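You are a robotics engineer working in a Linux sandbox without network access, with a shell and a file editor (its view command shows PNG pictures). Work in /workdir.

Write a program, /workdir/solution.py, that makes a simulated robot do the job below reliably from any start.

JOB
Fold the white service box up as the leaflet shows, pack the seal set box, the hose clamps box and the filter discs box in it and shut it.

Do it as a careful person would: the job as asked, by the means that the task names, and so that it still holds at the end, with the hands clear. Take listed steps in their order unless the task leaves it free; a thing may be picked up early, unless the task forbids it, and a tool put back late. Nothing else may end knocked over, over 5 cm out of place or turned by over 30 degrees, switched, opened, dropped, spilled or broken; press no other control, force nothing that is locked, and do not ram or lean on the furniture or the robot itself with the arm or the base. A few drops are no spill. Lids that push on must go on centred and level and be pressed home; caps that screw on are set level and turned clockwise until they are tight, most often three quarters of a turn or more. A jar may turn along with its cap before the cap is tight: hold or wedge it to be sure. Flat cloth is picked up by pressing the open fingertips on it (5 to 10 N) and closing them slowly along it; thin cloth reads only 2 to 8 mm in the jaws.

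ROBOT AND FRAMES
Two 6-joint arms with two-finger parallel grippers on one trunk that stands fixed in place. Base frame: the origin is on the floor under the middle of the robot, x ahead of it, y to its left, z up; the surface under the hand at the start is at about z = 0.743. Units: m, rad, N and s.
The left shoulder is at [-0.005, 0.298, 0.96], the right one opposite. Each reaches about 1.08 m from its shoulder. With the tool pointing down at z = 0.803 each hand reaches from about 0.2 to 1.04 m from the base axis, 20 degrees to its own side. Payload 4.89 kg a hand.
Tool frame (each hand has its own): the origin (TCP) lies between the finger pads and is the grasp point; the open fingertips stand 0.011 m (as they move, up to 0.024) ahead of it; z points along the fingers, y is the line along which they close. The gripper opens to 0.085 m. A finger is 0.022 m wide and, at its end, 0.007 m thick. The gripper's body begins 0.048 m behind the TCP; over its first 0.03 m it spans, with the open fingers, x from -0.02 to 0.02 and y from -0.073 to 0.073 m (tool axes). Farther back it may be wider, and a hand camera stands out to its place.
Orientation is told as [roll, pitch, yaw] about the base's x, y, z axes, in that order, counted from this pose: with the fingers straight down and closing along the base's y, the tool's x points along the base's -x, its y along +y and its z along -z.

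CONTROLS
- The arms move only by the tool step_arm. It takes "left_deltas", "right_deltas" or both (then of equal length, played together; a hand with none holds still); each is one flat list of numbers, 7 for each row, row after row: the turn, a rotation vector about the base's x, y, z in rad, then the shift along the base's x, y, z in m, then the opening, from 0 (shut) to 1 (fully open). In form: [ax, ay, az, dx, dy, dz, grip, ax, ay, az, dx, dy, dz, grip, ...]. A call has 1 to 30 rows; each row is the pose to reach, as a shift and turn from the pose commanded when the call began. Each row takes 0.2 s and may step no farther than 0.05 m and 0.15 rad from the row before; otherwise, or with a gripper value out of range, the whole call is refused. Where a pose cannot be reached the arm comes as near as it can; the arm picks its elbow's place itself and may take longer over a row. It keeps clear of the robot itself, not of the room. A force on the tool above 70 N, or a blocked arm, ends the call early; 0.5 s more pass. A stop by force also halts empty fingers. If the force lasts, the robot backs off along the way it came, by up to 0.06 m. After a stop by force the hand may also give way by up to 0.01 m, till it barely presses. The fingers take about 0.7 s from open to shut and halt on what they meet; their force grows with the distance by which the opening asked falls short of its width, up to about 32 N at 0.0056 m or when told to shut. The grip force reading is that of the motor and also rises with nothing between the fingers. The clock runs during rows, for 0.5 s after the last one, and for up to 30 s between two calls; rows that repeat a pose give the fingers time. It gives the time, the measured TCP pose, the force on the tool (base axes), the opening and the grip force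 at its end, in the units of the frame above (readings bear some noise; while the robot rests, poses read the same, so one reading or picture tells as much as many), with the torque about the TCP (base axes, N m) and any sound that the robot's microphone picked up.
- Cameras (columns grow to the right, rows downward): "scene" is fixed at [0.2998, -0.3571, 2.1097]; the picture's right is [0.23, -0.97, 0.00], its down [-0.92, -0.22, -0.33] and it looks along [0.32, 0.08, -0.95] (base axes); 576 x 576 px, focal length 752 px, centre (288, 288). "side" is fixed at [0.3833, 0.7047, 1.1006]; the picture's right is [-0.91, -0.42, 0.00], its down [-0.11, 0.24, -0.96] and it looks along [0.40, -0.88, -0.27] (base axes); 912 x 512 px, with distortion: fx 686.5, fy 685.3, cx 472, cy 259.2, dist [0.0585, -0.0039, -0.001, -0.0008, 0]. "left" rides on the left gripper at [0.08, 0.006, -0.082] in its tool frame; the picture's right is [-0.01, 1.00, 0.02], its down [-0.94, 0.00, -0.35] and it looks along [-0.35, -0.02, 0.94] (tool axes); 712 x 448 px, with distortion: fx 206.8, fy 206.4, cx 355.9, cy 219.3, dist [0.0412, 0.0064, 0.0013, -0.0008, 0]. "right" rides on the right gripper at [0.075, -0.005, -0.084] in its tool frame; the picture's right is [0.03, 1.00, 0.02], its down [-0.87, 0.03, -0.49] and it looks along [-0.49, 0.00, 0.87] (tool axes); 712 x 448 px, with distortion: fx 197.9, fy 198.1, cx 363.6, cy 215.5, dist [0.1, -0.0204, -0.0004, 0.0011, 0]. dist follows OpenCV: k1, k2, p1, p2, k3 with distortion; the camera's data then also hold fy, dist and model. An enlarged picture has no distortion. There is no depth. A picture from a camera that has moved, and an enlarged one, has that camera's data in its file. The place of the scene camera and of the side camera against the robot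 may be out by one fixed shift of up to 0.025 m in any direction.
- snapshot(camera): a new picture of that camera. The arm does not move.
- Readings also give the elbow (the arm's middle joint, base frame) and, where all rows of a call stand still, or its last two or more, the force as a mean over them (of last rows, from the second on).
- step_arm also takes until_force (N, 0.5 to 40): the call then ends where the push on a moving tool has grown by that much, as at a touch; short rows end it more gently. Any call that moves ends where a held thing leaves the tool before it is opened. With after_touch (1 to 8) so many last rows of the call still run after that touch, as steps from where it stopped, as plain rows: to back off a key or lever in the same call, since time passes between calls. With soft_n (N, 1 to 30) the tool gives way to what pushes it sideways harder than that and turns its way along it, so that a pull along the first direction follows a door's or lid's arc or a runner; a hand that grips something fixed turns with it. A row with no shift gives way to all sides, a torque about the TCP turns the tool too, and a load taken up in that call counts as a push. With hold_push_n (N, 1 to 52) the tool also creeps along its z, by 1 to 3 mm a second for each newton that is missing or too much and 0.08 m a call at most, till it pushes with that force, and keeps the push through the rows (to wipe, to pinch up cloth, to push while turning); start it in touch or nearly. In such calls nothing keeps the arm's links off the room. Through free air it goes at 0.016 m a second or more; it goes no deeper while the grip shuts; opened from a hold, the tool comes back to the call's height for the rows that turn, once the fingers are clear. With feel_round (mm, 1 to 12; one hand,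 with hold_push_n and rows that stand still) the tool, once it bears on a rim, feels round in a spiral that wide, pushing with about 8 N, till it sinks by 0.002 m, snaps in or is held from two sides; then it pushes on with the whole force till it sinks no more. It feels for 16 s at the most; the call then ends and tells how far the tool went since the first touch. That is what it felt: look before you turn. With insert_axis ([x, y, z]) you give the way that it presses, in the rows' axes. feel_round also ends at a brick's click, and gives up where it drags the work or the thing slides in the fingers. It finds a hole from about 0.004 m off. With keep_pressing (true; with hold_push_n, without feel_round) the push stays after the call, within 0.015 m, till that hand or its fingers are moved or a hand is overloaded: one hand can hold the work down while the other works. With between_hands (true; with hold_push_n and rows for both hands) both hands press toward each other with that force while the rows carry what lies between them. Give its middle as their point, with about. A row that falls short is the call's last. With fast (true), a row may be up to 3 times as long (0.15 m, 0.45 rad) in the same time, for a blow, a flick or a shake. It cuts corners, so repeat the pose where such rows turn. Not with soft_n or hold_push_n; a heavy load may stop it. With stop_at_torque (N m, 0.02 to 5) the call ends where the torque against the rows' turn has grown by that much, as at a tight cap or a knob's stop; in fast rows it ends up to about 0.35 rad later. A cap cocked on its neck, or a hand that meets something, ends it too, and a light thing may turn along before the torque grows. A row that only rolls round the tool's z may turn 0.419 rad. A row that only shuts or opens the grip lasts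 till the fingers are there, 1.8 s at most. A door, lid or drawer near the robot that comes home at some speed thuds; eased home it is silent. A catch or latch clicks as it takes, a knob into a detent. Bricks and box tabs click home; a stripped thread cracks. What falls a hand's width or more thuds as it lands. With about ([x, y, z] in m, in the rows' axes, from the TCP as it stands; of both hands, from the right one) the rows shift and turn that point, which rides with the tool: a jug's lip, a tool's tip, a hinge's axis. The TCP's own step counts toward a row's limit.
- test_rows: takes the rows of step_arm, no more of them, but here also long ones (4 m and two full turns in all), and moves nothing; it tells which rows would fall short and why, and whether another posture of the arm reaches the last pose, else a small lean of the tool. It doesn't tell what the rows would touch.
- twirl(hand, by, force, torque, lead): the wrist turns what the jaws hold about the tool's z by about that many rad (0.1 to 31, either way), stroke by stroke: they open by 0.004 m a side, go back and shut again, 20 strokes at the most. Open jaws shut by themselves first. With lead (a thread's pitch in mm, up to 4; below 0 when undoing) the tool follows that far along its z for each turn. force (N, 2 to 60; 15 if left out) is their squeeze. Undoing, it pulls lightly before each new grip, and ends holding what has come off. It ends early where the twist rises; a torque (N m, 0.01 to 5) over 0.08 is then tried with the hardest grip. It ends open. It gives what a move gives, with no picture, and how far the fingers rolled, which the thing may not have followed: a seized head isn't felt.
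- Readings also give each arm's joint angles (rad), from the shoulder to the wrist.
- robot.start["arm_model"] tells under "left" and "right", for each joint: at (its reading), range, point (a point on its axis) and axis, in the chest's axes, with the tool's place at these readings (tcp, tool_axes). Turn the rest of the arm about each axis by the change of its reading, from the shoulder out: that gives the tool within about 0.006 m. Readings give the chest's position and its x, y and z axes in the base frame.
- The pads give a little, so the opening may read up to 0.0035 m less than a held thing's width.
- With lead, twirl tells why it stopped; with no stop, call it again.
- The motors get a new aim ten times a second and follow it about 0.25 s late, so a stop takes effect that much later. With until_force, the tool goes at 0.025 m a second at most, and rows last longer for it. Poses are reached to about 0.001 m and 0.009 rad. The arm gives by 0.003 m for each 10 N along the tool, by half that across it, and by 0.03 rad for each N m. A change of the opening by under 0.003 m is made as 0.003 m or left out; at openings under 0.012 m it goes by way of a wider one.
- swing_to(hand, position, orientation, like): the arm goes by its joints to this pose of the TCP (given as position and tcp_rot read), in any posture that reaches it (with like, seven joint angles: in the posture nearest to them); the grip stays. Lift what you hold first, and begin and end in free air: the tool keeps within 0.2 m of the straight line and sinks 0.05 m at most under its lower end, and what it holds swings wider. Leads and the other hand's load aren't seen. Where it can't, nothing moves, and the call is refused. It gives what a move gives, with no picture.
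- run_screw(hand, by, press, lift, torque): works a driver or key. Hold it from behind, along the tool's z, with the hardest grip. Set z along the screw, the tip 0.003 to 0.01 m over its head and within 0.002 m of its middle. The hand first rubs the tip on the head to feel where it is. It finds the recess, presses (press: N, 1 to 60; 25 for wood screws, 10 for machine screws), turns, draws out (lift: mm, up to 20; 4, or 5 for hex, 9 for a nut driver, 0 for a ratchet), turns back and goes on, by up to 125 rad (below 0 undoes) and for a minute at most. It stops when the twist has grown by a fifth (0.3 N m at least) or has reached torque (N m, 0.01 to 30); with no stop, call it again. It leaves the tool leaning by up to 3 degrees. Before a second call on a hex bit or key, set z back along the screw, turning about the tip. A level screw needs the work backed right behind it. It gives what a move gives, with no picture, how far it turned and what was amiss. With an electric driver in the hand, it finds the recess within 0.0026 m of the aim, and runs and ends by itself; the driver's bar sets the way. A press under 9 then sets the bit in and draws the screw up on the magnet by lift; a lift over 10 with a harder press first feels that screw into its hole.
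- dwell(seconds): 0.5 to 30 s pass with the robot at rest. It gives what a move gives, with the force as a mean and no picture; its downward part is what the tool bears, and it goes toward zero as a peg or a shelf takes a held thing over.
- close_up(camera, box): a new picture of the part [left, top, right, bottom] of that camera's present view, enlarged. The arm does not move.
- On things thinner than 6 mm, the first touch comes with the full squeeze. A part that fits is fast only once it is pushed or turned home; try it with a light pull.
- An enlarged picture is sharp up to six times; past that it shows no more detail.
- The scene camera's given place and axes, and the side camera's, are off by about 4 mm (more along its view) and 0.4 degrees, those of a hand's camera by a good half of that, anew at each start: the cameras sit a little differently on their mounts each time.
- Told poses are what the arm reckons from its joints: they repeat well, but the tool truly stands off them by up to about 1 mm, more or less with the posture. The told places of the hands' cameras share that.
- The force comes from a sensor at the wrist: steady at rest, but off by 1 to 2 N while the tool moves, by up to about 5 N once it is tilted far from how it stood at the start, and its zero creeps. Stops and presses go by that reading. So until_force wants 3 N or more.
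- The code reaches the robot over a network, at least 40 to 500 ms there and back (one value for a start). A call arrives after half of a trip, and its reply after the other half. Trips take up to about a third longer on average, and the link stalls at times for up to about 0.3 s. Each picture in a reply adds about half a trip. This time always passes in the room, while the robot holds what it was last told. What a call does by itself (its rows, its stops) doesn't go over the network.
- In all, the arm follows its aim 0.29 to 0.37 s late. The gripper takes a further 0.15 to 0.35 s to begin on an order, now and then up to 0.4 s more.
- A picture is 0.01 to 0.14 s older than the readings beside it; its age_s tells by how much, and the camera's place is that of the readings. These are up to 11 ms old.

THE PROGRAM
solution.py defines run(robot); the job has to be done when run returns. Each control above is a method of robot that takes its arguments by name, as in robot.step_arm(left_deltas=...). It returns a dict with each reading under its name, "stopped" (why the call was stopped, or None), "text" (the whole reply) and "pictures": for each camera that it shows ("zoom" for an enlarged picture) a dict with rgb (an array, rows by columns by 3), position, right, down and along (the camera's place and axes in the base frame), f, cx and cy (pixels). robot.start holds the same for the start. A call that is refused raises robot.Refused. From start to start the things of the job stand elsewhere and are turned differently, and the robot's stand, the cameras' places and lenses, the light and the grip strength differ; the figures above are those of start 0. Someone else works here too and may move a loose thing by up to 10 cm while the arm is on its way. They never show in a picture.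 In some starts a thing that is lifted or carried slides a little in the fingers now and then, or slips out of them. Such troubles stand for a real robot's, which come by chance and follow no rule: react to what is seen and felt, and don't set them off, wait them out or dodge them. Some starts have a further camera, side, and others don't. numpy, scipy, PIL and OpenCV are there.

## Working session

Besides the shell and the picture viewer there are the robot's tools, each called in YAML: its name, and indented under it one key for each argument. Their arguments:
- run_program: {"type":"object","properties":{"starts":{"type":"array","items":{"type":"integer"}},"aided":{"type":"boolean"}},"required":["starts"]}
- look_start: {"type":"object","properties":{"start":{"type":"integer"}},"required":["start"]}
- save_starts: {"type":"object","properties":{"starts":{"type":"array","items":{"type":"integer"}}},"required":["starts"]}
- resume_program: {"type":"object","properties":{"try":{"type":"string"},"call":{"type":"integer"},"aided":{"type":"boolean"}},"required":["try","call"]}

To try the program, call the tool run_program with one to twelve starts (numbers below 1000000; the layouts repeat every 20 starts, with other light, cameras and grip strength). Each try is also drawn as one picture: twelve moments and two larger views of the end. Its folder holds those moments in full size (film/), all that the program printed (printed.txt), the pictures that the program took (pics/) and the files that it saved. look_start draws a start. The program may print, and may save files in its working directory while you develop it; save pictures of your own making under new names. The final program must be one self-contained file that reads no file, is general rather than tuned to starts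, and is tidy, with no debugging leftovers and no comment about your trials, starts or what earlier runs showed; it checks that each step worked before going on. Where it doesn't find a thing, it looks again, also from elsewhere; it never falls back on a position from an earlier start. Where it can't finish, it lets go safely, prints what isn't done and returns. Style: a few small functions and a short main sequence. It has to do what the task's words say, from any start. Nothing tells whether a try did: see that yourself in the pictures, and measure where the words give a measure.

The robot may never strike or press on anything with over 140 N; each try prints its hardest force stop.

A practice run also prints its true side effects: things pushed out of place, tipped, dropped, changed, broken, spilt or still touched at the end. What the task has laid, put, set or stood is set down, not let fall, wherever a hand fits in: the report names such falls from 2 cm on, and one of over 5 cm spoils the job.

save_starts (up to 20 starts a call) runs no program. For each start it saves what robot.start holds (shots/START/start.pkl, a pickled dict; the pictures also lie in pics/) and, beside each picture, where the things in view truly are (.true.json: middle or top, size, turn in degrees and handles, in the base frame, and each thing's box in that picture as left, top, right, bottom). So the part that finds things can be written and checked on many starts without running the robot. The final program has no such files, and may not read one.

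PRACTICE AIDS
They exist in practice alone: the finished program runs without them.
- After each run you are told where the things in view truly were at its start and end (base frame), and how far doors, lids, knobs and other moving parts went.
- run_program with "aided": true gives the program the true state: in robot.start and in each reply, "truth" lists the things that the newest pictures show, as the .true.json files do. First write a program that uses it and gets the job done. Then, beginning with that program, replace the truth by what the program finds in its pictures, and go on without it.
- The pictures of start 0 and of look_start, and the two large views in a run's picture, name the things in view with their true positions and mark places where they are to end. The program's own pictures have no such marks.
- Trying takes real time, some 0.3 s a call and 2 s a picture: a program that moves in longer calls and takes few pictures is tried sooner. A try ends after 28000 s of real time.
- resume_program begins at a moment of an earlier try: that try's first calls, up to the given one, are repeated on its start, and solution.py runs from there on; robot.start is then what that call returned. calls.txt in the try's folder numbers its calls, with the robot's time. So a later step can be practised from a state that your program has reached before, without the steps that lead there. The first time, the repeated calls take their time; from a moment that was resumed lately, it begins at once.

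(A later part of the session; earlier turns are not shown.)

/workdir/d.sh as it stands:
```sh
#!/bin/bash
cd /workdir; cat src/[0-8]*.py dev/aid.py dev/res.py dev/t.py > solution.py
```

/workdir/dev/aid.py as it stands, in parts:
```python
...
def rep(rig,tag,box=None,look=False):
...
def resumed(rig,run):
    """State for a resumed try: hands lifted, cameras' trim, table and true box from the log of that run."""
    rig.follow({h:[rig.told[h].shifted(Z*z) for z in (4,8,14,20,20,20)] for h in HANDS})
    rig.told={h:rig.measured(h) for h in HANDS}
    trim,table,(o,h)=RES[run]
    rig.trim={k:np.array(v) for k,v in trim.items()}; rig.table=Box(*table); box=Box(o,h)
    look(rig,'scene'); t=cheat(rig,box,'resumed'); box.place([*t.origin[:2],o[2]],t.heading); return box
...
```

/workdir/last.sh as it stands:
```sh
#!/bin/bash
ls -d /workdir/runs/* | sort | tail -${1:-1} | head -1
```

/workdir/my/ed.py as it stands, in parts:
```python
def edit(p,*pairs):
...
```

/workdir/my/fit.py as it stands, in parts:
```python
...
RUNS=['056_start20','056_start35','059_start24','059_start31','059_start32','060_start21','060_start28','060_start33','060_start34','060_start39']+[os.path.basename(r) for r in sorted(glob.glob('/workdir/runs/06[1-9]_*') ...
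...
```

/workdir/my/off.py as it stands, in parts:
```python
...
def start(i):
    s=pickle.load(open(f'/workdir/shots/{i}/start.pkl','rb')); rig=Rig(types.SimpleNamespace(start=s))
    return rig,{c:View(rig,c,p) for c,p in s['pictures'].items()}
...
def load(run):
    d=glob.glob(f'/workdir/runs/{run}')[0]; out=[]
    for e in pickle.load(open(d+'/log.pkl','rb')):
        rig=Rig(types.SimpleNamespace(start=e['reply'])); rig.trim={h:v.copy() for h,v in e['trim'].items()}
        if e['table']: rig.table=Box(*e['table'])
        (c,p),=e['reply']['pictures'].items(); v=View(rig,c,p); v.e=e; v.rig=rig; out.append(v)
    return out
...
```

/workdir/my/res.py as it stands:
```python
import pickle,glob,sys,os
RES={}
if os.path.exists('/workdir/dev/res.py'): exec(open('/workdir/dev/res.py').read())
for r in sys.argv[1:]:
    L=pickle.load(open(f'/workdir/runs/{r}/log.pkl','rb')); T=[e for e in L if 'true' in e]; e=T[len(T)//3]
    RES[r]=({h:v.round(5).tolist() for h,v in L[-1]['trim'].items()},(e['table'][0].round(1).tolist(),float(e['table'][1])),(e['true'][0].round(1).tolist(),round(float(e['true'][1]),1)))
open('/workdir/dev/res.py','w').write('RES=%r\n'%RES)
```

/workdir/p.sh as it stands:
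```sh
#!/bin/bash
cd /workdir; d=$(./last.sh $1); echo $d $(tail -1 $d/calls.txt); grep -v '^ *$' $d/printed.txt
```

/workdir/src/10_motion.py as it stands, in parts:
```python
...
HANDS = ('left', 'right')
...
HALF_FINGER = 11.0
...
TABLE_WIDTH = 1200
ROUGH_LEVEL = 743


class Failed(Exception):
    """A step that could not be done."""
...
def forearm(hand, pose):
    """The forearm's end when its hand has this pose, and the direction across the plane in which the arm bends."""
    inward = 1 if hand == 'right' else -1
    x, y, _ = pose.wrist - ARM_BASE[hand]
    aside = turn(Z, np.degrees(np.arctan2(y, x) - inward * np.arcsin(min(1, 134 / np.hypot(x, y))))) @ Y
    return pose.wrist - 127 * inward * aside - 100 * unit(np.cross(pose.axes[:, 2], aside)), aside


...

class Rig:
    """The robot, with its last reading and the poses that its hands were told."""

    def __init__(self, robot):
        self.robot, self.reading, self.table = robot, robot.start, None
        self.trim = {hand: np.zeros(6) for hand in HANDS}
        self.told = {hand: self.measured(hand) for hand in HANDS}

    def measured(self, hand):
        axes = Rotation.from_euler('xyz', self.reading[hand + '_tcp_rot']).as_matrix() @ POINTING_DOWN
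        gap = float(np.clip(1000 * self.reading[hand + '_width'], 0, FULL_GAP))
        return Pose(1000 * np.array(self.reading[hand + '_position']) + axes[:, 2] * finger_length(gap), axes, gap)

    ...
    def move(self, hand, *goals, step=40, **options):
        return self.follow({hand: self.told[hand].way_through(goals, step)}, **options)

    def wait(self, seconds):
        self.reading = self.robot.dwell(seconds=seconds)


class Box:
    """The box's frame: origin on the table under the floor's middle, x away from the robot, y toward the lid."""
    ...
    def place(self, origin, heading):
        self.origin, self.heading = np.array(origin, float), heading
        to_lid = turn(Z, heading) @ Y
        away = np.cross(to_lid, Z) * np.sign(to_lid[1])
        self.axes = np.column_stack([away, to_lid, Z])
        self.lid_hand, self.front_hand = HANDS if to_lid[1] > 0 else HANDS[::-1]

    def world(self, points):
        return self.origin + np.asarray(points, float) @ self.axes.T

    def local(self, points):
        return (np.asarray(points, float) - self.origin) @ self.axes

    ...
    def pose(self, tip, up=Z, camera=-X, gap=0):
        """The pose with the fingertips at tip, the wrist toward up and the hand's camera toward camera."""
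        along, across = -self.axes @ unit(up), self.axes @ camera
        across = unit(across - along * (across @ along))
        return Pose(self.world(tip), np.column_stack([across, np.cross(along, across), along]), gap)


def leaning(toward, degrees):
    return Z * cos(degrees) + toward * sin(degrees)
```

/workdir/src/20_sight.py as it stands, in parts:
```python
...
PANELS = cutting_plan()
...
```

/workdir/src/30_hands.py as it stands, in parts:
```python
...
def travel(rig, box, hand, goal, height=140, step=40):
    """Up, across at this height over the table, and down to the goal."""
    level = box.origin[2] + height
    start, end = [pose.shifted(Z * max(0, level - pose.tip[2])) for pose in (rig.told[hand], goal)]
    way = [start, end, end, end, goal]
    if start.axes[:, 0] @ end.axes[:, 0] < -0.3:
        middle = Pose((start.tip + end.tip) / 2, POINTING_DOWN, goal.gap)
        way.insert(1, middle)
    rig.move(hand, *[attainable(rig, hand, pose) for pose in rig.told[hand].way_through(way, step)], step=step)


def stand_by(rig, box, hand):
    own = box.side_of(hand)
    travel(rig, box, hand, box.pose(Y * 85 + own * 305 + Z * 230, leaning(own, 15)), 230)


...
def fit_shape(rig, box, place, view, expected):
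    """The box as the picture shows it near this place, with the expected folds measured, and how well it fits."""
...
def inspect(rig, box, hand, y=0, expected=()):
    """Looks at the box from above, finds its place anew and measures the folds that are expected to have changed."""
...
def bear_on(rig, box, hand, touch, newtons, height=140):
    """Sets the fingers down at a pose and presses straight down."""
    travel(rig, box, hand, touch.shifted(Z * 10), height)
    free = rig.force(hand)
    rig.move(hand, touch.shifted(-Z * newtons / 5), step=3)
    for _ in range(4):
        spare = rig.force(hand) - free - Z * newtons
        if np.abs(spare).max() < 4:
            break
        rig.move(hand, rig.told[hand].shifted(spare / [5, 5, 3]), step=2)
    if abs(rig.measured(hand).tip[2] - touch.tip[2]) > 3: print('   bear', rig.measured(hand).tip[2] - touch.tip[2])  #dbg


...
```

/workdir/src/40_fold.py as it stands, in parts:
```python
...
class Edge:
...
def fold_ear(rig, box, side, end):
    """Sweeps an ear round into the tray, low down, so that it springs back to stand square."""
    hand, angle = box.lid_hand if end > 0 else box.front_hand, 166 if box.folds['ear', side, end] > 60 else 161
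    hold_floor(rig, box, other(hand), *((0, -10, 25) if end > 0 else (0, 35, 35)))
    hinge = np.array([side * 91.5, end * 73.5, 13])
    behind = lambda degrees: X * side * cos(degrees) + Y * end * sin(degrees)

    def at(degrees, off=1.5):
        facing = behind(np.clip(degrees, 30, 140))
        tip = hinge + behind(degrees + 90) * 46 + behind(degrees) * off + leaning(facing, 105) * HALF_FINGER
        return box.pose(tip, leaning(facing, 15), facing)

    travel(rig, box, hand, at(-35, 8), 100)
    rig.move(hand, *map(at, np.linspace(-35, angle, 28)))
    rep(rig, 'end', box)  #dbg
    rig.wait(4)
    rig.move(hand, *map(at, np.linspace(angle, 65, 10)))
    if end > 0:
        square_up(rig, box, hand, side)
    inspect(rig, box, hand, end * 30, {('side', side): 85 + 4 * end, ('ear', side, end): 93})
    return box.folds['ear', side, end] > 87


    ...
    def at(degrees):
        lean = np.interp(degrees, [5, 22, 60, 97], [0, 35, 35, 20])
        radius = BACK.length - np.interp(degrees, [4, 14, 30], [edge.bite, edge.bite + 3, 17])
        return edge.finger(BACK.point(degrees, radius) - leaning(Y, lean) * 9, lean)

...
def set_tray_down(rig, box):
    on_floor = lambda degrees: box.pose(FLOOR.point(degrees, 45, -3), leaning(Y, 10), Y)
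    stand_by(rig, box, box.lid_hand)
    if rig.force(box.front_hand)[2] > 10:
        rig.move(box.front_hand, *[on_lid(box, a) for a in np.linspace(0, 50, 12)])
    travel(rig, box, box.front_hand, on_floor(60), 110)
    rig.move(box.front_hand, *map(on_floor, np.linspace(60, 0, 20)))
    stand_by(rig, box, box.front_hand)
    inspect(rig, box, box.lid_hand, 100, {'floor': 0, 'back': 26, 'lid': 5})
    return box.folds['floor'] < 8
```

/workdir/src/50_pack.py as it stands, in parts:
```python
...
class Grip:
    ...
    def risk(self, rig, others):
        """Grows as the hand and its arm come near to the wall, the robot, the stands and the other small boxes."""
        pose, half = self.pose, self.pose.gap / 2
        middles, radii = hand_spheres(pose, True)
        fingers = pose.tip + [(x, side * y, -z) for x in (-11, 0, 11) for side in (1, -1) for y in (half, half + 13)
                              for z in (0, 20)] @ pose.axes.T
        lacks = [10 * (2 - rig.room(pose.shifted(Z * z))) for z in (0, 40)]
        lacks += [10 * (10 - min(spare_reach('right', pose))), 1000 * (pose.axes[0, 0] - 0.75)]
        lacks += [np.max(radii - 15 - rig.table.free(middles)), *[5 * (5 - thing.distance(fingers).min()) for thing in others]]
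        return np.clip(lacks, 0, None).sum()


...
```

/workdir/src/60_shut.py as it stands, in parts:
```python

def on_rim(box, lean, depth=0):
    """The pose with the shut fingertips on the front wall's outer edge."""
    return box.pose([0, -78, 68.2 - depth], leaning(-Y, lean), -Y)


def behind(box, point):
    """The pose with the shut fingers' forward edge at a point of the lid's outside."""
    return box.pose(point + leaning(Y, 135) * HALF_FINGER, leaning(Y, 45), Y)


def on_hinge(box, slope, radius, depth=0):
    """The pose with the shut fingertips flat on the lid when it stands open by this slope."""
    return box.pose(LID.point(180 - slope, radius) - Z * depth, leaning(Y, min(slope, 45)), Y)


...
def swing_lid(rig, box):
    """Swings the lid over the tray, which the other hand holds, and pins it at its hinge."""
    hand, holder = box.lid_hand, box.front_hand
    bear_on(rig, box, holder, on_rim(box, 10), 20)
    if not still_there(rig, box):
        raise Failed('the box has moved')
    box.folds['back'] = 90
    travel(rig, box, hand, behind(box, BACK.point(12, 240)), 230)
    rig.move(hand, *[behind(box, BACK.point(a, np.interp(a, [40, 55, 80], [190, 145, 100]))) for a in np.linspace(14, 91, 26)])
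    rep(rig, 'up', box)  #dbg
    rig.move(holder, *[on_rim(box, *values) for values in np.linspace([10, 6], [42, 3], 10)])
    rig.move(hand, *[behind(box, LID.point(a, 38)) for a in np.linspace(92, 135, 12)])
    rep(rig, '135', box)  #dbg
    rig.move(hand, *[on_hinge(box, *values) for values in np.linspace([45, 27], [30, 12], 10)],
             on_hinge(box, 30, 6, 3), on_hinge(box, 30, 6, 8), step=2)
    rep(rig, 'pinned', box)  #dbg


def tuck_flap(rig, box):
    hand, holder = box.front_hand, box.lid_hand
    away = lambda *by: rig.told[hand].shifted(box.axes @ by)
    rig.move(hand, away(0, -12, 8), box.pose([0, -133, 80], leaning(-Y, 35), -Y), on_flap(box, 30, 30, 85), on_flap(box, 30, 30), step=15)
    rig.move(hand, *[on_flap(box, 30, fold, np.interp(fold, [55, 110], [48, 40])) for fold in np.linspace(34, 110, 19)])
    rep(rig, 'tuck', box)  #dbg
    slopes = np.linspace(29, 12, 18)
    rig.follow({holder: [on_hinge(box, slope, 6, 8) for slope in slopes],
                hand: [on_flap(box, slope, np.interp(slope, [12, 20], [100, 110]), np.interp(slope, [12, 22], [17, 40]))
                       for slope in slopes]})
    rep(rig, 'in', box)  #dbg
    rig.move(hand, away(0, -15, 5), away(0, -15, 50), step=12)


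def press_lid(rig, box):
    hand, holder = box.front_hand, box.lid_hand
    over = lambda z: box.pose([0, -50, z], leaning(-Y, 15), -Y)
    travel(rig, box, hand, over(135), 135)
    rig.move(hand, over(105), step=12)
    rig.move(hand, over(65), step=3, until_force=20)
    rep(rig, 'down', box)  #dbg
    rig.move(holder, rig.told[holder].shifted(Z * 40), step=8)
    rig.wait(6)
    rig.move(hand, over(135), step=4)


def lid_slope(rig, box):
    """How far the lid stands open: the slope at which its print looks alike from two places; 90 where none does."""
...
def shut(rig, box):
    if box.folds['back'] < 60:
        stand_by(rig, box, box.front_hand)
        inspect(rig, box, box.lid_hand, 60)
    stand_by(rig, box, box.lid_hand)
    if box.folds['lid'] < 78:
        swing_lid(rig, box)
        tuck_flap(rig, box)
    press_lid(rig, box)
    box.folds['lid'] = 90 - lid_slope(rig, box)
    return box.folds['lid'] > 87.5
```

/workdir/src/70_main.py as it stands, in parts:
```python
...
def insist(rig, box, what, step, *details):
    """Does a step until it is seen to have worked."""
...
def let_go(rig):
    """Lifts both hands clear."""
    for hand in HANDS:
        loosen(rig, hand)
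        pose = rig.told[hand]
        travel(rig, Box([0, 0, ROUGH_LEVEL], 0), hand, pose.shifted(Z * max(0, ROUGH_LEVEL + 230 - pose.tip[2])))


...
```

View /workdir/my/a.png

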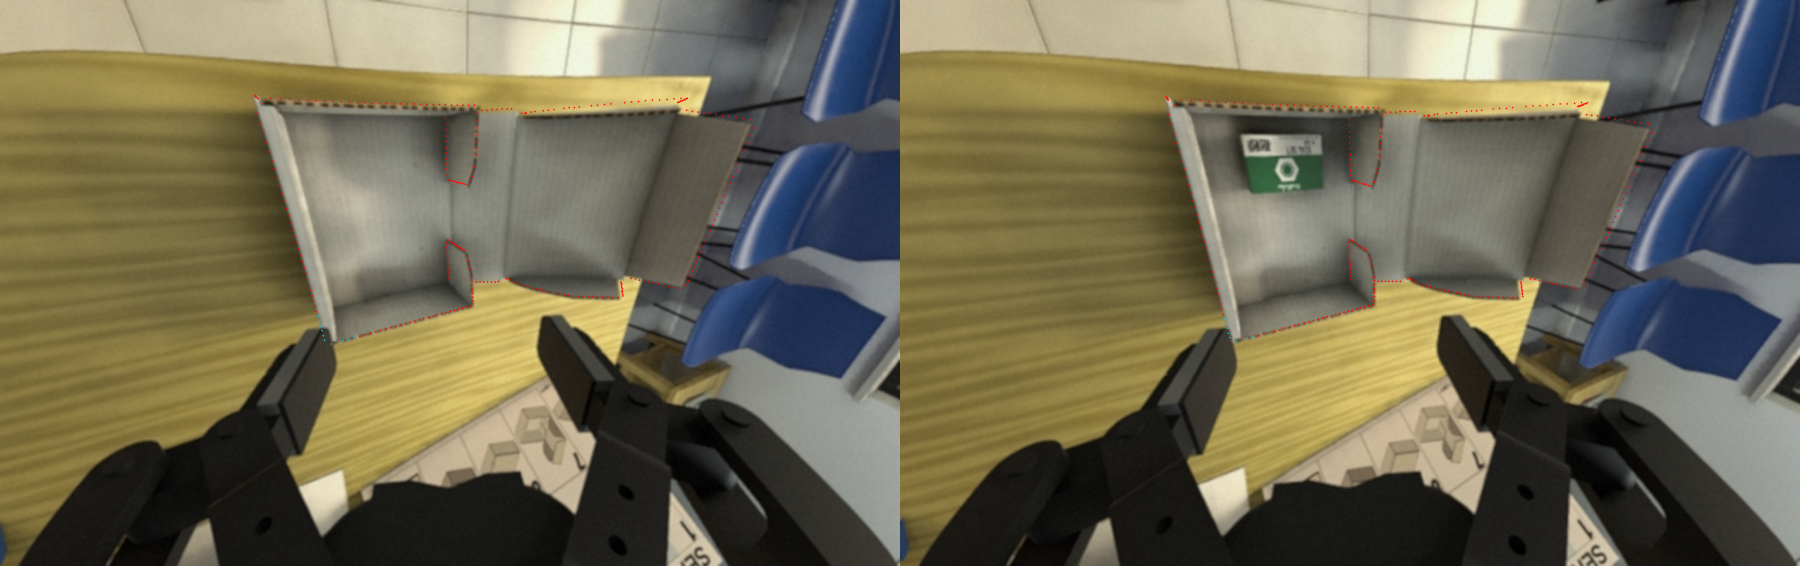

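```bash
cd /workdir && for d in runs/061_start{25,22,23,26,28,29,39} runs/060_start{21,33,34}; do echo ${d: -2}; grep -v '^ *$' $d/printed.txt | tail -30 | grep -E ' (135|pinned|tuck|in|down) t=' | sed -E 's/^\[[0-9]+\] //; s/ t=[0-9]+//; s/ +/ /g' | cut -c1-140; done
```

```text
25
135 FL [-0.2 3.2 2.4] FR [ 1.3 -2.6 6.3] wt=88 bw=90 lid=36 flap=61 B=([0.554, 0.174, 0.744], -1.0, 0)
pinned FL [-0.4 2.3 12.3] FR [ 1.8 -2.1 6.2] lid=52
tuck FL [-0.2 2.2 10.4] FR [ 1.5 -1.9 0.5] lid=56 wL=94 flap=114
in FL [-2.4 3.7 16.9] FR [ 1.7 -1.1 -0.1] lid=66 flap=109 B=([0.554, 0.173, 0.744], -1.0, 0)
down FL [-1.1 0.4 2.3] FR [ 2.4 -0.8 5.6] ebL=89 ebR=89 wt=94 iw=85 bw=86 lid=72 wL=95 flap=94 B=([0.555, 0.168, 0.744], -1.0, 0)
22
135 FL [0.7 1.8 4.7] FR [ 4.2 -3.1 3. ] bw=90 lid=38 flap=61 B=([0.611, 0.046, 0.732], -6.0, 0)
pinned FL [ 0.6 -0.3 11.5] FR [ 4.1 -2.9 2.5] lid=58
tuck FL [ 0. 2.4 12. ] FR [ 3.7 -2.9 -2.1] flap=111
in FL [-1.9 2.7 17.4] FR [ 3.1 -1.9 -1.7] lid=69 flap=104
down FL [ 0.7 0.3 11.7] FR [ 1.9 0.8 -0.2] lid=92 flap=88
23
135 FL [-0.6 0.6 4.5] FR [-0.1 -0.8 4.5] bw=90 lid=38 flap=62 B=([0.648, 0.095, 0.734], 1.0, 0)
pinned FL [ 0.6 -1.1 13.5] FR [ 0.3 -0.8 4.3] lid=58
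tuck FL [ 0.1 0.9 13.7] FR [ 2.2 -2. 0.3] flap=113
in FL [-2.6 6.4 17.6] FR [ 1.5 -1.2 -0.4] lid=69 flap=107 B=([0.648, 0.094, 0.734], 1.0, 0)
down FL [ 0.2 0.7 13.1] FR [ 1.3 -0.2 1. ] lid=92 flap=88
26
135 FL [2.2 2. 5.1] FR [-0.6 -2.5 5.4] bw=90 lid=37 flap=62 B=([0.612, 0.029, 0.734], -5.0, 0)
pinned FL [ 2.1 0.3 14.4] FR [-0.1 -2.7 5. ] lid=52
tuck FL [ 1.5 1.8 12.5] FR [ 0.3 -1.9 0.1] lid=57 flap=114 B=([0.611, 0.029, 0.734], -5.0, 0)
in FL [-0.1 3.1 18.5] FR [ 0.6 -2.1 0.1] lid=66 flap=108 B=([0.612, 0.029, 0.734], -5.0, 0)
down FL [ 1.3 0.6 12.2] FR [ 0.2 -0.3 -0.5] ebR=92 lid=92 flap=88
28
135 FL [2.1 2.5 6.5] FR [ 0.2 -0.1 5.8] wt=89 bw=90 lid=38 flap=61 B=([0.565, 0.16, 0.749], 9.0, 0)
pinned FL [ 0.5 -0.6 17.7] FR [ 0.8 -0.3 5. ] lid=59
tuck FL [ 0.5 2.4 17.8] FR [-0.4 -1.9 0.9] lid=58 flap=111
in FL [-1.3 3.8 20.5] FR [ 0.3 -1.8 1.4] lid=72 flap=105
down FL [-0. -0.2 16.3] FR [0.4 0.3 2.1] lid=92 flap=89 B=([0.566, 0.16, 0.749], 9.0, 0)
29
135 FL [2. 5.3 3. ] FR [ 1.1 -3. 5.8] bw=90 lid=40 flap=61 B=([0.577, 0.072, 0.737], -13.0, 0)
pinned FL [ 1. 2.1 13.8] FR [ 1.8 -2.9 5.7] wt=88 lid=59
tuck FL [ 0.7 4. 13.5] FR [ 0.9 -4.1 0. ] flap=112 B=([0.578, 0.072, 0.737], -13.0, 0)
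in FL [ 0.8 3.9 18.1] FR [ 0.2 -3.8 0. ] lid=70 flap=106 B=([0.578, 0.071, 0.737], -14.0, 0)
down FL [ 0.5 1.5 14.8] FR [ 0.4 -1. 0. ] lid=92 flap=88
39
135 FL [2.4 4. 3.2] FR [ 3.1 -1.6 1.2] bw=90 lid=40 flap=62
pinned FL [ 0.9 1.8 12.1] FR [ 3.4 -1.8 1. ] lid=59
tuck FL [-0.3 3.6 12.5] FR [ 0.8 -3.2 -1.9] lid=58 flap=111
in FL [ 0.2 4.9 16.4] FR [ 2. -3. -1.6] lid=72 flap=102
down FL [ 0.7 0.2 13.3] FR [ 0.7 -0.8 -0.7] lid=92 flap=88 B=([0.684, 0.041, 0.751], -7.0, 0)
21
135 FL [-1.7 3.1 4. ] FR [ 0.6 -2.2 5.8] iw=91 bw=90 lid=37 flap=61 B=([0.459, -0.085, 0.741], -7.0, 0)
pinned FL [-0.1 0.9 11.6] FR [ 0.8 -2.4 5.9] lid=57
tuck FL [-0.5 2.2 11.5] FR [ 0.7 -2. 0.6] flap=113
in FL [-1.6 4.3 17.6] FR [ 0.8 -1.5 0.2] lid=67 flap=107 B=([0.459, -0.086, 0.741], -7.0, 0)
down FL [ 0.6 0.8 12.6] FR [0.8 0.4 1.7] lid=92 flap=88
33
135 FL [0.4 2.2 8.6] FR [ 1.9 -2.5 7. ] bw=90 lid=39 flap=62 B=([0.658, 0.107, 0.732], 6.0, 0)
pinned FL [-1.5 3. 17. ] FR [ 2.7 -2.2 6.7] lid=58
tuck FL [ 0.1 4.1 16.4] FR [ 1.6 -2.6 3.2] lid=59 flap=113 B=([0.658, 0.106, 0.732], 6.0, 0)
in FL [-3. 7.8 18.6] FR [ 1.8 -2.2 1.9] lid=73 flap=107
down FL [-1.3 3.4 15.5] FR [1.8 0.1 3. ] lid=92 flap=88
34
135 FL [0. 3.3 5.6] FR [ 0.3 -1. 2.8] lid=40 flap=63 B=([0.51, -0.047, 0.734], -17.0, 0)
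pinned FL [-0.8 1.3 14.4] FR [ 0.6 -1.1 2.9] lid=58
tuck FL [-0.9 2.1 14.1] FR [-0.5 -2. -0.1] flap=111 B=([0.51, -0.048, 0.734], -17.0, 0)
in FL [-2. 6.1 17.7] FR [-0.1 -1.4 0.2] lid=71 flap=103
down FL [-0. 1.1 12.7] FR [-0.2 0.2 1.4] lid=92 flap=89
```

```bash
cd /workdir && cat > /tmp/e.py <<'EOF'
import sys; sys.path.insert(0,'/workdir/my'); from ed import edit
edit('10_motion.py',("class Rig:",'''def roll(hand, pose):
    """The angle of the arm's last joint at this pose."""
    x, y, _ = forearm(hand, pose)[1] @ pose.axes
    return np.degrees(np.arctan2(x, y))


class Rig:'''),("ROUGH_LEVEL = 743\n","ROUGH_LEVEL = 743\nMOST_ROLL = 165\n"))
edit('30_hands.py',("    if start.axes[:, 0] @ end.axes[:, 0] < -0.3:\n","    if abs(roll(hand, start) - roll(hand, end)) > 120:\n"),
("""    if abs(rig.measured(hand).tip[2] - touch.tip[2]) > 3: print('   bear', rig.measured(hand).tip[2] - touch.tip[2])  #dbg
""","""    if abs(rig.measured(hand).tip[2] - touch.tip[2]) > 4: print('   bear', rig.measured(hand).tip[2] - touch.tip[2])  #dbg
    if abs(rig.measured(hand).tip[2] - touch.tip[2]) > 10:
        raise Failed('the card was not felt where it was seen')
"""))
edit('50_pack.py',("1000 * (pose.axes[0, 0] - 0.75)]","10 * (abs(roll('right', pose)) + 15 - MOST_ROLL)]"))
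edit('40_fold.py',(("    def at(degrees, off=1.5):","    if end > 0:\n        square_up"),'''    def at(degrees, camera, off=1.5):
        facing = behind(np.clip(degrees, 30, 140))
        tip = hinge + behind(degrees + 90) * 46 + behind(degrees) * off + leaning(facing, 105) * HALF_FINGER
        return box.pose(tip, leaning(facing, 15), facing * camera)

    sweep = np.linspace(-35, angle, 28)
    camera = 1 if all(abs(roll(hand, at(a, 1))) < MOST_ROLL for a in sweep) else -1
    travel(rig, box, hand, at(-35, camera, 8), 100)
    rig.move(hand, *[at(a, camera) for a in sweep])
    rep(rig, 'end %d' % camera, box)  #dbg
    rig.wait(4)
    rig.move(hand, *[at(a, camera) for a in np.linspace(angle, 65, 10)])
'''))
edit('60_shut.py',("np.linspace([45, 27], [30, 12], 10)","np.linspace([45, 27], [30, 15], 10)"),
("on_hinge(box, 30, 6, 3), on_hinge(box, 30, 6, 8)","on_hinge(box, 30, 11, 3), on_hinge(box, 30, 11, 8)"),
("on_hinge(box, slope, 6, 8)","on_hinge(box, slope, 11, 8)"),
(("    if box.folds['back'] < 60:","    press_lid(rig, box)\n    box.folds"),"""    if box.folds['lid'] < 70:
        for hand in HANDS:
            stand_by(rig, box, hand)
        if box.folds['lid'] < 20:
            inspect(rig, box, box.lid_hand, 60)
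            stand_by(rig, box, box.lid_hand)
        else:
            inspect(rig, box, box.front_hand, -20, SPRUNG_OPEN)
        swing_lid(rig, box)
        tuck_flap(rig, box)
    else:
        stand_by(rig, box, box.lid_hand)
"""),("    box.folds['back'] = 90\n","    box.folds.update(SPRUNG_OPEN)\n"),
("""    box.folds['lid'] = 90 - lid_slope(rig, box)
    return box.folds['lid'] > 87.5""","""    slope = lid_slope(rig, box)
    box.folds['lid'] = max(90 - slope, SPRUNG_OPEN['lid'])
    return slope < 2.5"""),
("\n\ndef on_rim","\n\nSPRUNG_OPEN = {'back': 48, 'lid': 40, 'flap': 65}\n\n\ndef on_rim"))
EOF
python3 /tmp/e.py; cat > my/t8.py <<'EOF'
from fit import *
for r in RUNS:
    V=[v for v in load(r) if 'true' in v.e and 'prior' in v.e]
    I=[i for i,v in enumerate(V) if 'floor' in v.e['prior'][3]]
    if not I: continue
    a,b=V[I[0]],V[I[0]+1]; o,h,f,_=a.e['prior']; box=Box(o,h,f); out=[]
    for ex in ({},{('wing',1):94,('wing',-1):94,'flap':61},None):
        if ex is None: box.folds.update({('wing',1):94,('wing',-1):94}); ex={}
        g,fit=fit_shape(a.rig,box,box,a,{'floor':0,'back':26,'lid':5,**ex}); g2,fit2=fit_shape(b.rig,g,g,b,{}); t=Box(*b.e['true'])
        out.append('%.0f %.0f %.2f %.2f %s'%(g.folds['wing',1],g.folds['wing',-1],fit,fit2,t.local(g2.origin)[:2]))
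    print(r[-2:],*out,sep=' | ')
EOF
cd my; python3 t8.py; cd ..; grep -n 'slope 31' -B3 runs/061_start25/printed.txt | cut -c1-60; sed -n '452,462p' runs/061_start25/calls.txt | tr '\n' ';'
```

```text
20 | 96 91 0.78 0.71 [ 1.  -0.5] | 96 93 0.78 0.77 [ 1.1 -0.4] | 94 94 0.77 0.69 [ 0.8 -0.6]
35 | 99 94 0.69 0.70 [-0.2 -3.1] | 93 94 0.75 0.67 [-0.1 -3.2] | 94 94 0.74 0.68 [-0.2 -3.1]
24 | 98 91 0.77 0.70 [ 1.5 -1.6] | 97 95 0.81 0.74 [-0.8 -2.3] | 94 94 0.74 0.68 [-0.6 -2. ]
31 | 97 90 0.81 0.77 [ 1.2 -2. ] | 95 94 0.85 0.78 [ 1.2 -2. ] | 94 94 0.80 0.76 [ 1.4 -2.2]
32 | 98 90 0.84 0.60 [ 0.3 -1.1] | 97 95 0.86 0.66 [ 0.4 -0.9] | 94 94 0.84 0.61 [ 0.4 -1.2]
21 | 97 94 0.84 0.67 [1.6 1. ] | 97 95 0.89 0.71 [1.6 1. ] | 94 94 0.89 0.63 [1.6 1. ]
28 | 97 90 0.72 0.67 [-2.1 -1.1] | 95 94 0.79 0.70 [-1.5 -0.1] | 94 94 0.80 0.66 [-2. -1.]
33 | 98 90 0.79 0.64 [0.1 0.5] | 93 95 0.87 0.62 [-1.1 -0. ] | 94 94 0.78 0.59 [ 0.7 -0.2]
34 | 97 91 0.78 0.67 [ 1. -1.] | 93 95 0.84 0.62 [ 0.2 -1.2] | 94 94 0.84 0.67 [ 0.6 -1. ]
39 | 97 90 0.79 0.57 [-0.3  0.2] | 96 94 0.85 0.57 [-0.4  0.2] | 94 94 0.83 0.56 [-0.3  0.2]
22 | 97 90 0.78 0.47 [-0.2 -0.7] | 99 94 0.82 0.60 [ 0.1 -0.6] | 94 94 0.78 0.53 [ 0.  -0.8]
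23 | 97 95 0.88 0.56 [ 0.3 -0.2] | 96 95 0.88 0.59 [ 0.3 -0. ] | 94 94 0.86 0.57 [ 0.4 -0.2]
25 | 97 93 0.85 0.53 [1.3 0. ] | 99 94 0.85 0.52 [ 1.3 -0.4] | 94 94 0.83 0.54 [1.3 0.7]
26 | 96 91 0.73 0.60 [-2.  -2.3] | 99 93 0.79 0.71 [-1.7 -2.5] | 94 94 0.76 0.63 [-1.8 -2.5]
28 | 97 94 0.81 0.71 [-1.9 -1.3] | 98 95 0.81 0.72 [-2.  -1.3] | 94 94 0.79 0.66 [-1.9 -1.4]
29 | 98 93 0.73 0.62 [ 1.2 -0.3] | 98 94 0.78 0.66 [ 1.1 -0.3] | 94 94 0.78 0.67 [ 1.1 -0.5]
39 | 97 92 0.82 0.59 [1.4 0.6] | 96 94 0.85 0.55 [-0.6  0.2] | 94 94 0.83 0.55 [-0.4  0.2]
100-[446] tuck t=1147 FL [-0.2  2.2 10.4] FR [ 1.5 -1.9  0.5
101-[447] in t=1151 FL [-2.4  3.7 16.9] FR [ 1.7 -1.1 -0.1] 
102-[451] down t=1159 FL [-1.1  0.4  2.3] FR [ 2.4 -0.8  5.6
103:   slope 31.0 0.06953756
452 1160.9 s step_arm;453 1167.6 s dwell;454 1169.0 s step_arm;455 1174.5 s step_arm;456 1178.7 s step_arm;457 1178.9 s snapshot;458 1181.4 s step_arm;459 1181.7 s snapshot;460 1185.5 s step_arm;461 1189.9 s step_arm;462 1191.7 s step_arm;
```

```bash
cd /workdir && cat > /tmp/e.py <<'EOF'
import sys; sys.path.insert(0,'/workdir/my'); from ed import edit
edit('40_fold.py',("{'floor': 0, 'back': 26, 'lid': 5}","{'floor': 0, 'back': 26, 'lid': 5, ('wing', 1): 94, ('wing', -1): 94}"))
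EOF
python3 /tmp/e.py; python3 my/res.py 061_start25; cat > dev/t.py <<'EOF'
def trial(rig):
    box=resumed(rig,'061_start25'); box.folds.update(SPRUNG_OPEN); box.place([554,177,box.origin[2]],-1)
    for k in PANELS:
        if k not in box.folds: box.folds[k]=92
    insist(rig,box,'shut',shut); let_go(rig)
EOF
./d.sh
```

```text
(no output)
```

resume_program:
  try: "061_start25"
  call: 459
  aided: true

```text
start 25: the program ran to its end; ended at 1290 s after 41 calls; force stops 0; side effects: none; picture: runs/062_start25/film.png
truly, at the start (base frame, m): white service box middle [0.629, 0.098, 0.744], turned -21.0 degrees; seal set box middle [0.573, -0.334, 0.751], turned -20.0 degrees; white service box inside top [0.63, 0.1, 0.746], turned -21.0 degrees; hose clamps box middle [0.643, -0.253, 0.752], turned 22.0 degrees; filter discs box middle [0.511, -0.172, 0.752], turned -162.0 degrees; white service box left side middle [0.513, 0.142, 0.744], turned to -0.0 degrees (shut 90.0, open 0.0); white service box left back ear middle [0.55, 0.238, 0.744], turned to 0.0 degrees (shut 90.0, open 0.0); white service box left front ear middle [0.477, 0.046, 0.744], turned to -0.0 degrees (shut 90.0, open 0.0); white service box back wall middle [0.668, 0.2, 0.744], turned to -0.0 degrees (shut 90.0, open 0.0); white service box front wall middle [0.59, -0.004, 0.744], turned to -0.0 degrees (shut 90.0, open 0.0); white service box wall top middle [0.577, -0.037, 0.744], turned to -0.0 degrees (shut 90.0, open 0.0); white service box left lid wing middle [0.602, 0.341, 0.744], turned to 0.0 degrees (shut 90.0, open 0.0); white service box inner wall middle [0.565, -0.07, 0.744], turned to -0.0 degrees (shut 90.0, open 0.0); white service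 box lid middle [0.705, 0.298, 0.744], turned to -0.0 degrees (shut 90.0, open 0.0); white service box right side middle [0.745, 0.054, 0.744], turned to -0.0 degrees (shut 90.0, open 0.0); white service box right back ear middle [0.781, 0.15, 0.744], turned to 0.0 degrees (shut 90.0, open 0.0)
truly, at the end (base frame, m): white service box middle [0.552, 0.153, 0.744], turned 1.0 degrees; seal set box middle [0.503, 0.156, 0.754], turned 92.0 degrees; white service box inside top [0.552, 0.155, 0.746], turned 1.0 degrees; hose clamps box middle [0.58, 0.192, 0.755], turned 2.0 degrees; filter discs box middle [0.579, 0.13, 0.755], turned 2.0 degrees; white service box lid middle [0.552, 0.16, 0.806], turned to 94.4 degrees (shut 90.0, open 0.0); white service box back wall middle [0.551, 0.231, 0.777], turned to 88.2 degrees (shut 90.0, open 0.0); white service box right back ear middle [0.613, 0.228, 0.777], turned to 89.5 degrees (shut 90.0, open 0.0); white service box left back ear middle [0.489, 0.225, 0.777], turned to 89.5 degrees (shut 90.0, open 0.0); white service box wall top middle [0.553, 0.08, 0.809], turned to 93.9 degrees (shut 90.0, open 0.0); white service box right lid wing middle [0.638, 0.159, 0.781], turned to 92.6 degrees (shut 90.0, open 0.0); white service box left lid wing middle [0.466, 0.156, 0.781], turned to 93.4 degrees (shut 90.0, open 0.0); white service box right side middle [0.644, 0.155, 0.777], turned to 89.7 degrees (shut 90.0, open 0.0); white service box left side middle [0.46, 0.151, 0.777], turned to 89.9 degrees (shut 90.0, open 0.0); white service box lid flap middle [0.553, 0.088, 0.775], turned to 85.4 degrees (shut 90.0, open 0.0); white service box inner wall middle [0.553, 0.083, 0.777], turned to 85.5 degrees (shut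 90.0, open 0.0)
truly, parts that move: white service box left side turns from 90 (shut) to 0 (open) degrees: -0 at the start, -0 to 150.7 on the way, 89.9 at the end; white service box left back ear turns from 90 (shut) to 0 (open) degrees: 0 at the start, -42.6 to 159.2 on the way, 89.5 at the end; white service box left front ear turns from 90 (shut) to 0 (open) degrees: -0 at the start, -42.6 to 159.8 on the way, 89.6 at the end; white service box back wall turns from 90 (shut) to 0 (open) degrees: -0 at the start, -0 to 90.5 on the way, 88.2 at the end; white service box front wall turns from 90 (shut) to 0 (open) degrees: -0 at the start, -0 to 90.4 on the way, 89.6 at the end; white service box wall top turns from 90 (shut) to 0 (open) degrees: -0 at the start, -0.4 to 97.1 on the way, 93.9 at the end; white service box left lid wing turns from 90 (shut) to 0 (open) degrees: 0 at the start, 0 to 160.8 on the way, 93.4 at the end; white service box inner wall turns from 90 (shut) to 0 (open) degrees: -0 at the start, -0.4 to 109.5 on the way, 85.5 at the end
```

```bash
cd /workdir && ./p.sh | cut -c1-200
```

```text
/workdir/runs/062_start25 500 1289.5 s snapshot
[6] look fit 0.31 moved [-0.1 -2.7] err [ 1.4 25. ] -1.9 back 56/48 lid 40/42 flap 64/66 ('seal', [-49.0, 5.0, 11.0], 91) ('hose', [29.0, 38.0, 12.0], 1) ('filt', [27.0, -24.0, 12.0], 1)
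   rival 0.79 [ -0.9 -27.4   0. ]
[8] look fit 0.66 moved [ -0.7 -27.2] err [-0.1  0.5] 0.4 back 50/48 lid 40/42 flap 67/66 ('seal', [-49.0, 5.0, 11.0], 91) ('hose', [29.0, 38.0, 12.0], 1) ('filt', [27.0, -24.0, 12.0], 1)
[10] look fit 0.74 moved [ -1.1 -27.2] err [-0.5  0.5] 0.1 back 48/48 lid 41/42 flap 67/66 ('seal', [-49.0, 5.0, 11.0], 91) ('hose', [29.0, 38.0, 12.0], 1) ('filt', [27.0, -24.0, 12.0], 1)
   still 0.81 [1.9 1.1 0. ]
[18] up t=1226 FL [-0.3  1.3 -1.2] FR [ 0.4 -0.6 18.9] efL=90 efR=90 ebL=89 ebR=89 fw=90 wt=94 iw=85 bw=72 lid=47 wL=94 wR=94 B=([0.553, 0.15, 0.744], 1.0, 0)
[20] 135 t=1232 FL [0.2 1.5 2.5] FR [ 2.7 -1.1  2.6] bw=84 lid=60 flap=66 B=([0.553, 0.151, 0.744], 1.0, 0)
[21] pinned t=1236 FL [-2.3 -0.6 25.8] FR [ 2.5 -0.9  0.8] bw=86 lid=68
[23] tuck t=1244 FL [-1.7  1.7 25.5] FR [ 1.5 -2.3  0.2] flap=99 B=([0.553, 0.151, 0.745], 1.0, 0)
[24] in t=1248 FL [-1.5 -2.  19.2] FR [1.  0.1 0.4] ebL=90 bw=87 lid=82 flap=95 B=([0.553, 0.151, 0.744], 1.0, 0)
[28] down t=1257 FL [-1.5 -2.9 17.4] FR [ 1.  -0.2  0.7] ebR=90 iw=86 bw=88 lid=94 wL=93 flap=85 B=([0.554, 0.152, 0.744], 1.0, 0)
   slope -2.5 0.99107
[41] END t=1289 FL [-0.2  0.1 -0.2] FR [ 0.9 -0.1 -0. ] sL=90 sR=90 wR=93 B=([0.552, 0.153, 0.744], 1.0, 0)
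```

```bash
cd /workdir && cat > dev/t.py <<'EOF'
DY=4
def trial(rig):
    global swing_lid
    box=resumed(rig,'061_start25'); box.folds.update({'back':26,'lid':5,'flap':61,'floor':0})
    for k in PANELS:
        if k not in box.folds: box.folds[k]=92
    sw=swing_lid
    def swing_lid(rig,box): box.place(box.world(Y*DY),box.heading); sw(rig,box)
    print(shut(rig,box))
EOF
./d.sh
```

```text
(no output)
```

resume_program:
  try: "061_start25"
  call: 429
  aided: true

```text
start 25: the program ran to its end; ended at 1185 s after 33 calls; force stops 0; side effects: none; picture: runs/063_start25/film.png
truly, at the start (base frame, m): white service box middle [0.629, 0.098, 0.744], turned -21.0 degrees; seal set box middle [0.573, -0.334, 0.751], turned -20.0 degrees; white service box inside top [0.63, 0.1, 0.746], turned -21.0 degrees; hose clamps box middle [0.643, -0.253, 0.752], turned 22.0 degrees; filter discs box middle [0.511, -0.172, 0.752], turned -162.0 degrees; white service box left side middle [0.513, 0.142, 0.744], turned to -0.0 degrees (shut 90.0, open 0.0); white service box left back ear middle [0.55, 0.238, 0.744], turned to 0.0 degrees (shut 90.0, open 0.0); white service box left front ear middle [0.477, 0.046, 0.744], turned to -0.0 degrees (shut 90.0, open 0.0); white service box back wall middle [0.668, 0.2, 0.744], turned to -0.0 degrees (shut 90.0, open 0.0); white service box front wall middle [0.59, -0.004, 0.744], turned to -0.0 degrees (shut 90.0, open 0.0); white service box wall top middle [0.577, -0.037, 0.744], turned to -0.0 degrees (shut 90.0, open 0.0); white service box left lid wing middle [0.602, 0.341, 0.744], turned to 0.0 degrees (shut 90.0, open 0.0); white service box inner wall middle [0.565, -0.07,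 0.744], turned to -0.0 degrees (shut 90.0, open 0.0); white service box lid middle [0.705, 0.298, 0.744], turned to -0.0 degrees (shut 90.0, open 0.0); white service box right side middle [0.745, 0.054, 0.744], turned to -0.0 degrees (shut 90.0, open 0.0); white service box right back ear middle [0.781, 0.15, 0.744], turned to 0.0 degrees (shut 90.0, open 0.0)
truly, at the end (base frame, m): white service box middle [0.554, 0.176, 0.744], turned 0.0 degrees; seal set box middle [0.505, 0.178, 0.754], turned 90.0 degrees; white service box inside top [0.554, 0.178, 0.746], turned 0.0 degrees; hose clamps box middle [0.582, 0.212, 0.755], turned 0.0 degrees; filter discs box middle [0.58, 0.151, 0.755], turned 0.0 degrees; white service box lid middle [0.554, 0.183, 0.807], turned to 93.3 degrees (shut 90.0, open 0.0); white service box back wall middle [0.554, 0.254, 0.777], turned to 88.2 degrees (shut 90.0, open 0.0); white service box right back ear middle [0.617, 0.249, 0.777], turned to 90.7 degrees (shut 90.0, open 0.0); white service box left back ear middle [0.492, 0.25, 0.777], turned to 90.7 degrees (shut 90.0, open 0.0); white service box wall top middle [0.553, 0.103, 0.809], turned to 88.5 degrees (shut 90.0, open 0.0); white service box right lid wing middle [0.639, 0.18, 0.783], turned to 93.8 degrees (shut 90.0, open 0.0); white service box left lid wing middle [0.469, 0.181, 0.783], turned to 94.5 degrees (shut 90.0, open 0.0); white service box right side middle [0.646, 0.176, 0.777], turned to 89.7 degrees (shut 90.0, open 0.0); white service box left side middle [0.462, 0.177, 0.777], turned to 89.9 degrees (shut 90.0, open 0.0); white service box front wall middle [0.553, 0.1, 0.777], turned to 89.6 degrees (shut 90.0, open 0.0); white service box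 lid flap middle [0.553, 0.111, 0.777], turned to 86.6 degrees (shut 90.0, open 0.0)
truly, parts that move: white service box left side turns from 90 (shut) to 0 (open) degrees: -0 at the start, -0 to 150.7 on the way, 89.9 at the end; white service box left back ear turns from 90 (shut) to 0 (open) degrees: 0 at the start, -42.6 to 159.2 on the way, 90.7 at the end; white service box left front ear turns from 90 (shut) to 0 (open) degrees: -0 at the start, -42.6 to 159.8 on the way, 89.6 at the end; white service box back wall turns from 90 (shut) to 0 (open) degrees: -0 at the start, -0 to 90.5 on the way, 88.2 at the end; white service box front wall turns from 90 (shut) to 0 (open) degrees: -0 at the start, -0 to 90.4 on the way, 89.6 at the end; white service box wall top turns from 90 (shut) to 0 (open) degrees: -0 at the start, -0.4 to 97.1 on the way, 88.5 at the end; white service box left lid wing turns from 90 (shut) to 0 (open) degrees: 0 at the start, 0 to 160.8 on the way, 94.5 at the end; white service box inner wall turns from 90 (shut) to 0 (open) degrees: -0 at the start, -0.4 to 109.5 on the way, 90.8 at the end
```

```bash
cd /workdir && ./p.sh | cut -c1-160; sed -i 's/^DY=4/DY=-5/' dev/t.py; ./d.sh
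```

```text
/workdir/runs/063_start25 462 1184.8 s snapshot
[6] look fit 0.85 moved [1.1 1.3] err [1.1 0.8] -0.1 ('seal', [-49.0, 2.0, 11.0], 91) ('hose', [29.0, 36.0, 12.0], 1) ('filt', [26.0, -25.0, 12.0], 1)
   still 0.61 [ 0.4 -4.5  0. ]
[14] up t=1127 FL [-0.5  1.4 -0.5] FR [ 0.6  0.6 16.3] efL=90 efR=90 ebL=92 ebR=93 fw=90 wt=89 iw=91 bw=84 lid=10 wL=95 wR=94 B=([0.553, 0.177, 0.744], -1.0, 0)
[16] 135 t=1133 FL [-0.1  3.6  2.8] FR [ 1.5 -2.3  9.7] efR=91 bw=90 lid=37 flap=61 B=([0.554, 0.177, 0.744], 0.0, 0)
[17] pinned t=1137 FL [ 0.2  1.7 12.8] FR [ 2.2 -2.4  8.5] lid=58
[19] tuck t=1145 FL [-0.1  2.3 12.5] FR [ 1.1 -2.4  0.2] efR=90 lid=59 wL=94 flap=116
[20] in t=1150 FL [-3.4  3.7 18.2] FR [ 1.6 -1.7 -1.1] wt=88 lid=72 flap=110 B=([0.554, 0.177, 0.744], -1.0, 0)
[24] down t=1159 FL [-1.4  0.4 15.2] FR [1.2 0.5 2.7] lid=92 flap=88 B=([0.554, 0.176, 0.744], -1.0, 0)
   slope -1.0 0.9864701
True
[33] END t=1184 FL [-0.6  0.3 -0.6] FR [1.  0.  0.1] sL=90 sR=90 ebL=91 ebR=91 bw=88 lid=93 flap=87 B=([0.554, 0.176, 0.744], 0.0, 0)
```

resume_program:
  try: "061_start25"
  call: 429
  aided: true

```text
start 25: the program ran to its end; ended at 1186 s after 34 calls; force stops 0; side effects: none; picture: runs/064_start25/film.png
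truly, at the start (base frame, m): white service box middle [0.629, 0.098, 0.744], turned -21.0 degrees; seal set box middle [0.573, -0.334, 0.751], turned -20.0 degrees; white service box inside top [0.63, 0.1, 0.746], turned -21.0 degrees; hose clamps box middle [0.643, -0.253, 0.752], turned 22.0 degrees; filter discs box middle [0.511, -0.172, 0.752], turned -162.0 degrees; white service box left side middle [0.513, 0.142, 0.744], turned to -0.0 degrees (shut 90.0, open 0.0); white service box left back ear middle [0.55, 0.238, 0.744], turned to 0.0 degrees (shut 90.0, open 0.0); white service box left front ear middle [0.477, 0.046, 0.744], turned to -0.0 degrees (shut 90.0, open 0.0); white service box back wall middle [0.668, 0.2, 0.744], turned to -0.0 degrees (shut 90.0, open 0.0); white service box front wall middle [0.59, -0.004, 0.744], turned to -0.0 degrees (shut 90.0, open 0.0); white service box wall top middle [0.577, -0.037, 0.744], turned to -0.0 degrees (shut 90.0, open 0.0); white service box left lid wing middle [0.602, 0.341, 0.744], turned to 0.0 degrees (shut 90.0, open 0.0); white service box inner wall middle [0.565, -0.07, 0.744], turned to -0.0 degrees (shut 90.0, open 0.0); white service box lid middle [0.705, 0.298, 0.744], turned to -0.0 degrees (shut 90.0, open 0.0); white service box right side middle [0.745, 0.054, 0.744], turned to -0.0 degrees (shut 90.0, open 0.0); white service box right back ear middle [0.781, 0.15, 0.744], turned to 0.0 degrees (shut 90.0, open 0.0)
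truly, at the end (base frame, m): white service box middle [0.554, 0.171, 0.744], turned -1.0 degrees; seal set box middle [0.505, 0.174, 0.754], turned 90.0 degrees; hose clamps box middle [0.583, 0.207, 0.755], turned 0.0 degrees; filter discs box middle [0.58, 0.146, 0.755], turned 0.0 degrees; white service box lid middle [0.554, 0.178, 0.807], turned to 93.7 degrees (shut 90.0, open 0.0); white service box back wall middle [0.555, 0.249, 0.777], turned to 88.2 degrees (shut 90.0, open 0.0); white service box right back ear middle [0.617, 0.244, 0.777], turned to 90.7 degrees (shut 90.0, open 0.0); white service box left back ear middle [0.493, 0.245, 0.777], turned to 90.7 degrees (shut 90.0, open 0.0); white service box wall top middle [0.553, 0.098, 0.809], turned to 88.4 degrees (shut 90.0, open 0.0); white service box right lid wing middle [0.639, 0.175, 0.782], turned to 93.8 degrees (shut 90.0, open 0.0); white service box left lid wing middle [0.469, 0.177, 0.782], turned to 94.5 degrees (shut 90.0, open 0.0); white service box right side middle [0.646, 0.17, 0.777], turned to 89.7 degrees (shut 90.0, open 0.0); white service box left side middle [0.462, 0.172, 0.777], turned to 89.9 degrees (shut 90.0, open 0.0); white service box front wall middle [0.553, 0.095, 0.777], turned to 89.6 degrees (shut 90.0, open 0.0); white service box lid flap middle [0.553, 0.106, 0.776], turned to 86.2 degrees (shut 90.0, open 0.0); white service box inner wall middle [0.553, 0.102, 0.777], turned to 90.9 degrees (shut 90.0, open 0.0)
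truly, parts that move: white service box left side turns from 90 (shut) to 0 (open) degrees: -0 at the start, -0 to 89.9 on the way, 89.9 at the end; white service box left back ear turns from 90 (shut) to 0 (open) degrees: 0 at the start, 0 to 91.9 on the way, 90.7 at the end; white service box left front ear turns from 90 (shut) to 0 (open) degrees: -0 at the start, -0 to 90 on the way, 89.6 at the end; white service box back wall turns from 90 (shut) to 0 (open) degrees: -0 at the start, -0 to 90.5 on the way, 88.2 at the end; white service box front wall turns from 90 (shut) to 0 (open) degrees: -0 at the start, -0 to 90.4 on the way, 89.6 at the end; white service box wall top turns from 90 (shut) to 0 (open) degrees: -0 at the start, -0 to 88.6 on the way, 88.4 at the end; white service box left lid wing turns from 90 (shut) to 0 (open) degrees: 0 at the start, 0 to 94.6 on the way, 94.5 at the end; white service box inner wall turns from 90 (shut) to 0 (open) degrees: -0 at the start, -0 to 90.9 on the way, 90.9 at the end
```

```bash
cd /workdir && ./p.sh | cut -c1-160
```

```text
/workdir/runs/064_start25 463 1185.7 s snapshot
[6] look fit 0.82 moved [1.1 1.2] err [1.1 0.8] -0.1 ('seal', [-49.0, 2.0, 11.0], 91) ('hose', [29.0, 36.0, 12.0], 1) ('filt', [26.0, -25.0, 12.0], 1)
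   still 0.57 [0.5 4.6 0. ]
[15] up t=1128 FL [-0.2  1.6 -0.4] FR [-0.4 -0.9 18.5] efL=90 efR=90 ebL=92 ebR=93 fw=90 wt=89 iw=91 bw=89 lid=10 wL=95 wR=94 B=([0.554, 0.177, 0.744], 0.0, 0)
[17] 135 t=1134 FL [-0.4  2.7  2.5] FR [ 1.4 -1.6  5.9] wt=88 bw=90 lid=41 flap=61 B=([0.553, 0.172, 0.744], -1.0, 0)
[18] pinned t=1138 FL [-1.5  0.2 17.1] FR [ 2.1 -1.4  5.4] lid=60
[20] tuck t=1146 FL [-1.5  2.2 18.3] FR [ 1.6 -2.4  0.1] lid=59 flap=112 B=([0.554, 0.172, 0.744], -1.0, 0)
[21] in t=1150 FL [-2.7  4.4 19.6] FR [ 0.8 -2.8  0. ] lid=76 flap=104
[25] down t=1160 FL [-0.6  1.5 16. ] FR [0.9 0.  3.6] lid=92 wL=94 flap=88 B=([0.554, 0.171, 0.744], -1.0, 0)
   slope -1.5 0.99153733
True
[34] END t=1185 FL [-0.8  0.5 -0.9] FR [ 1.   0.3 -0.3] sL=90 sR=90 ebL=91 ebR=91 bw=88 lid=94 flap=86
```

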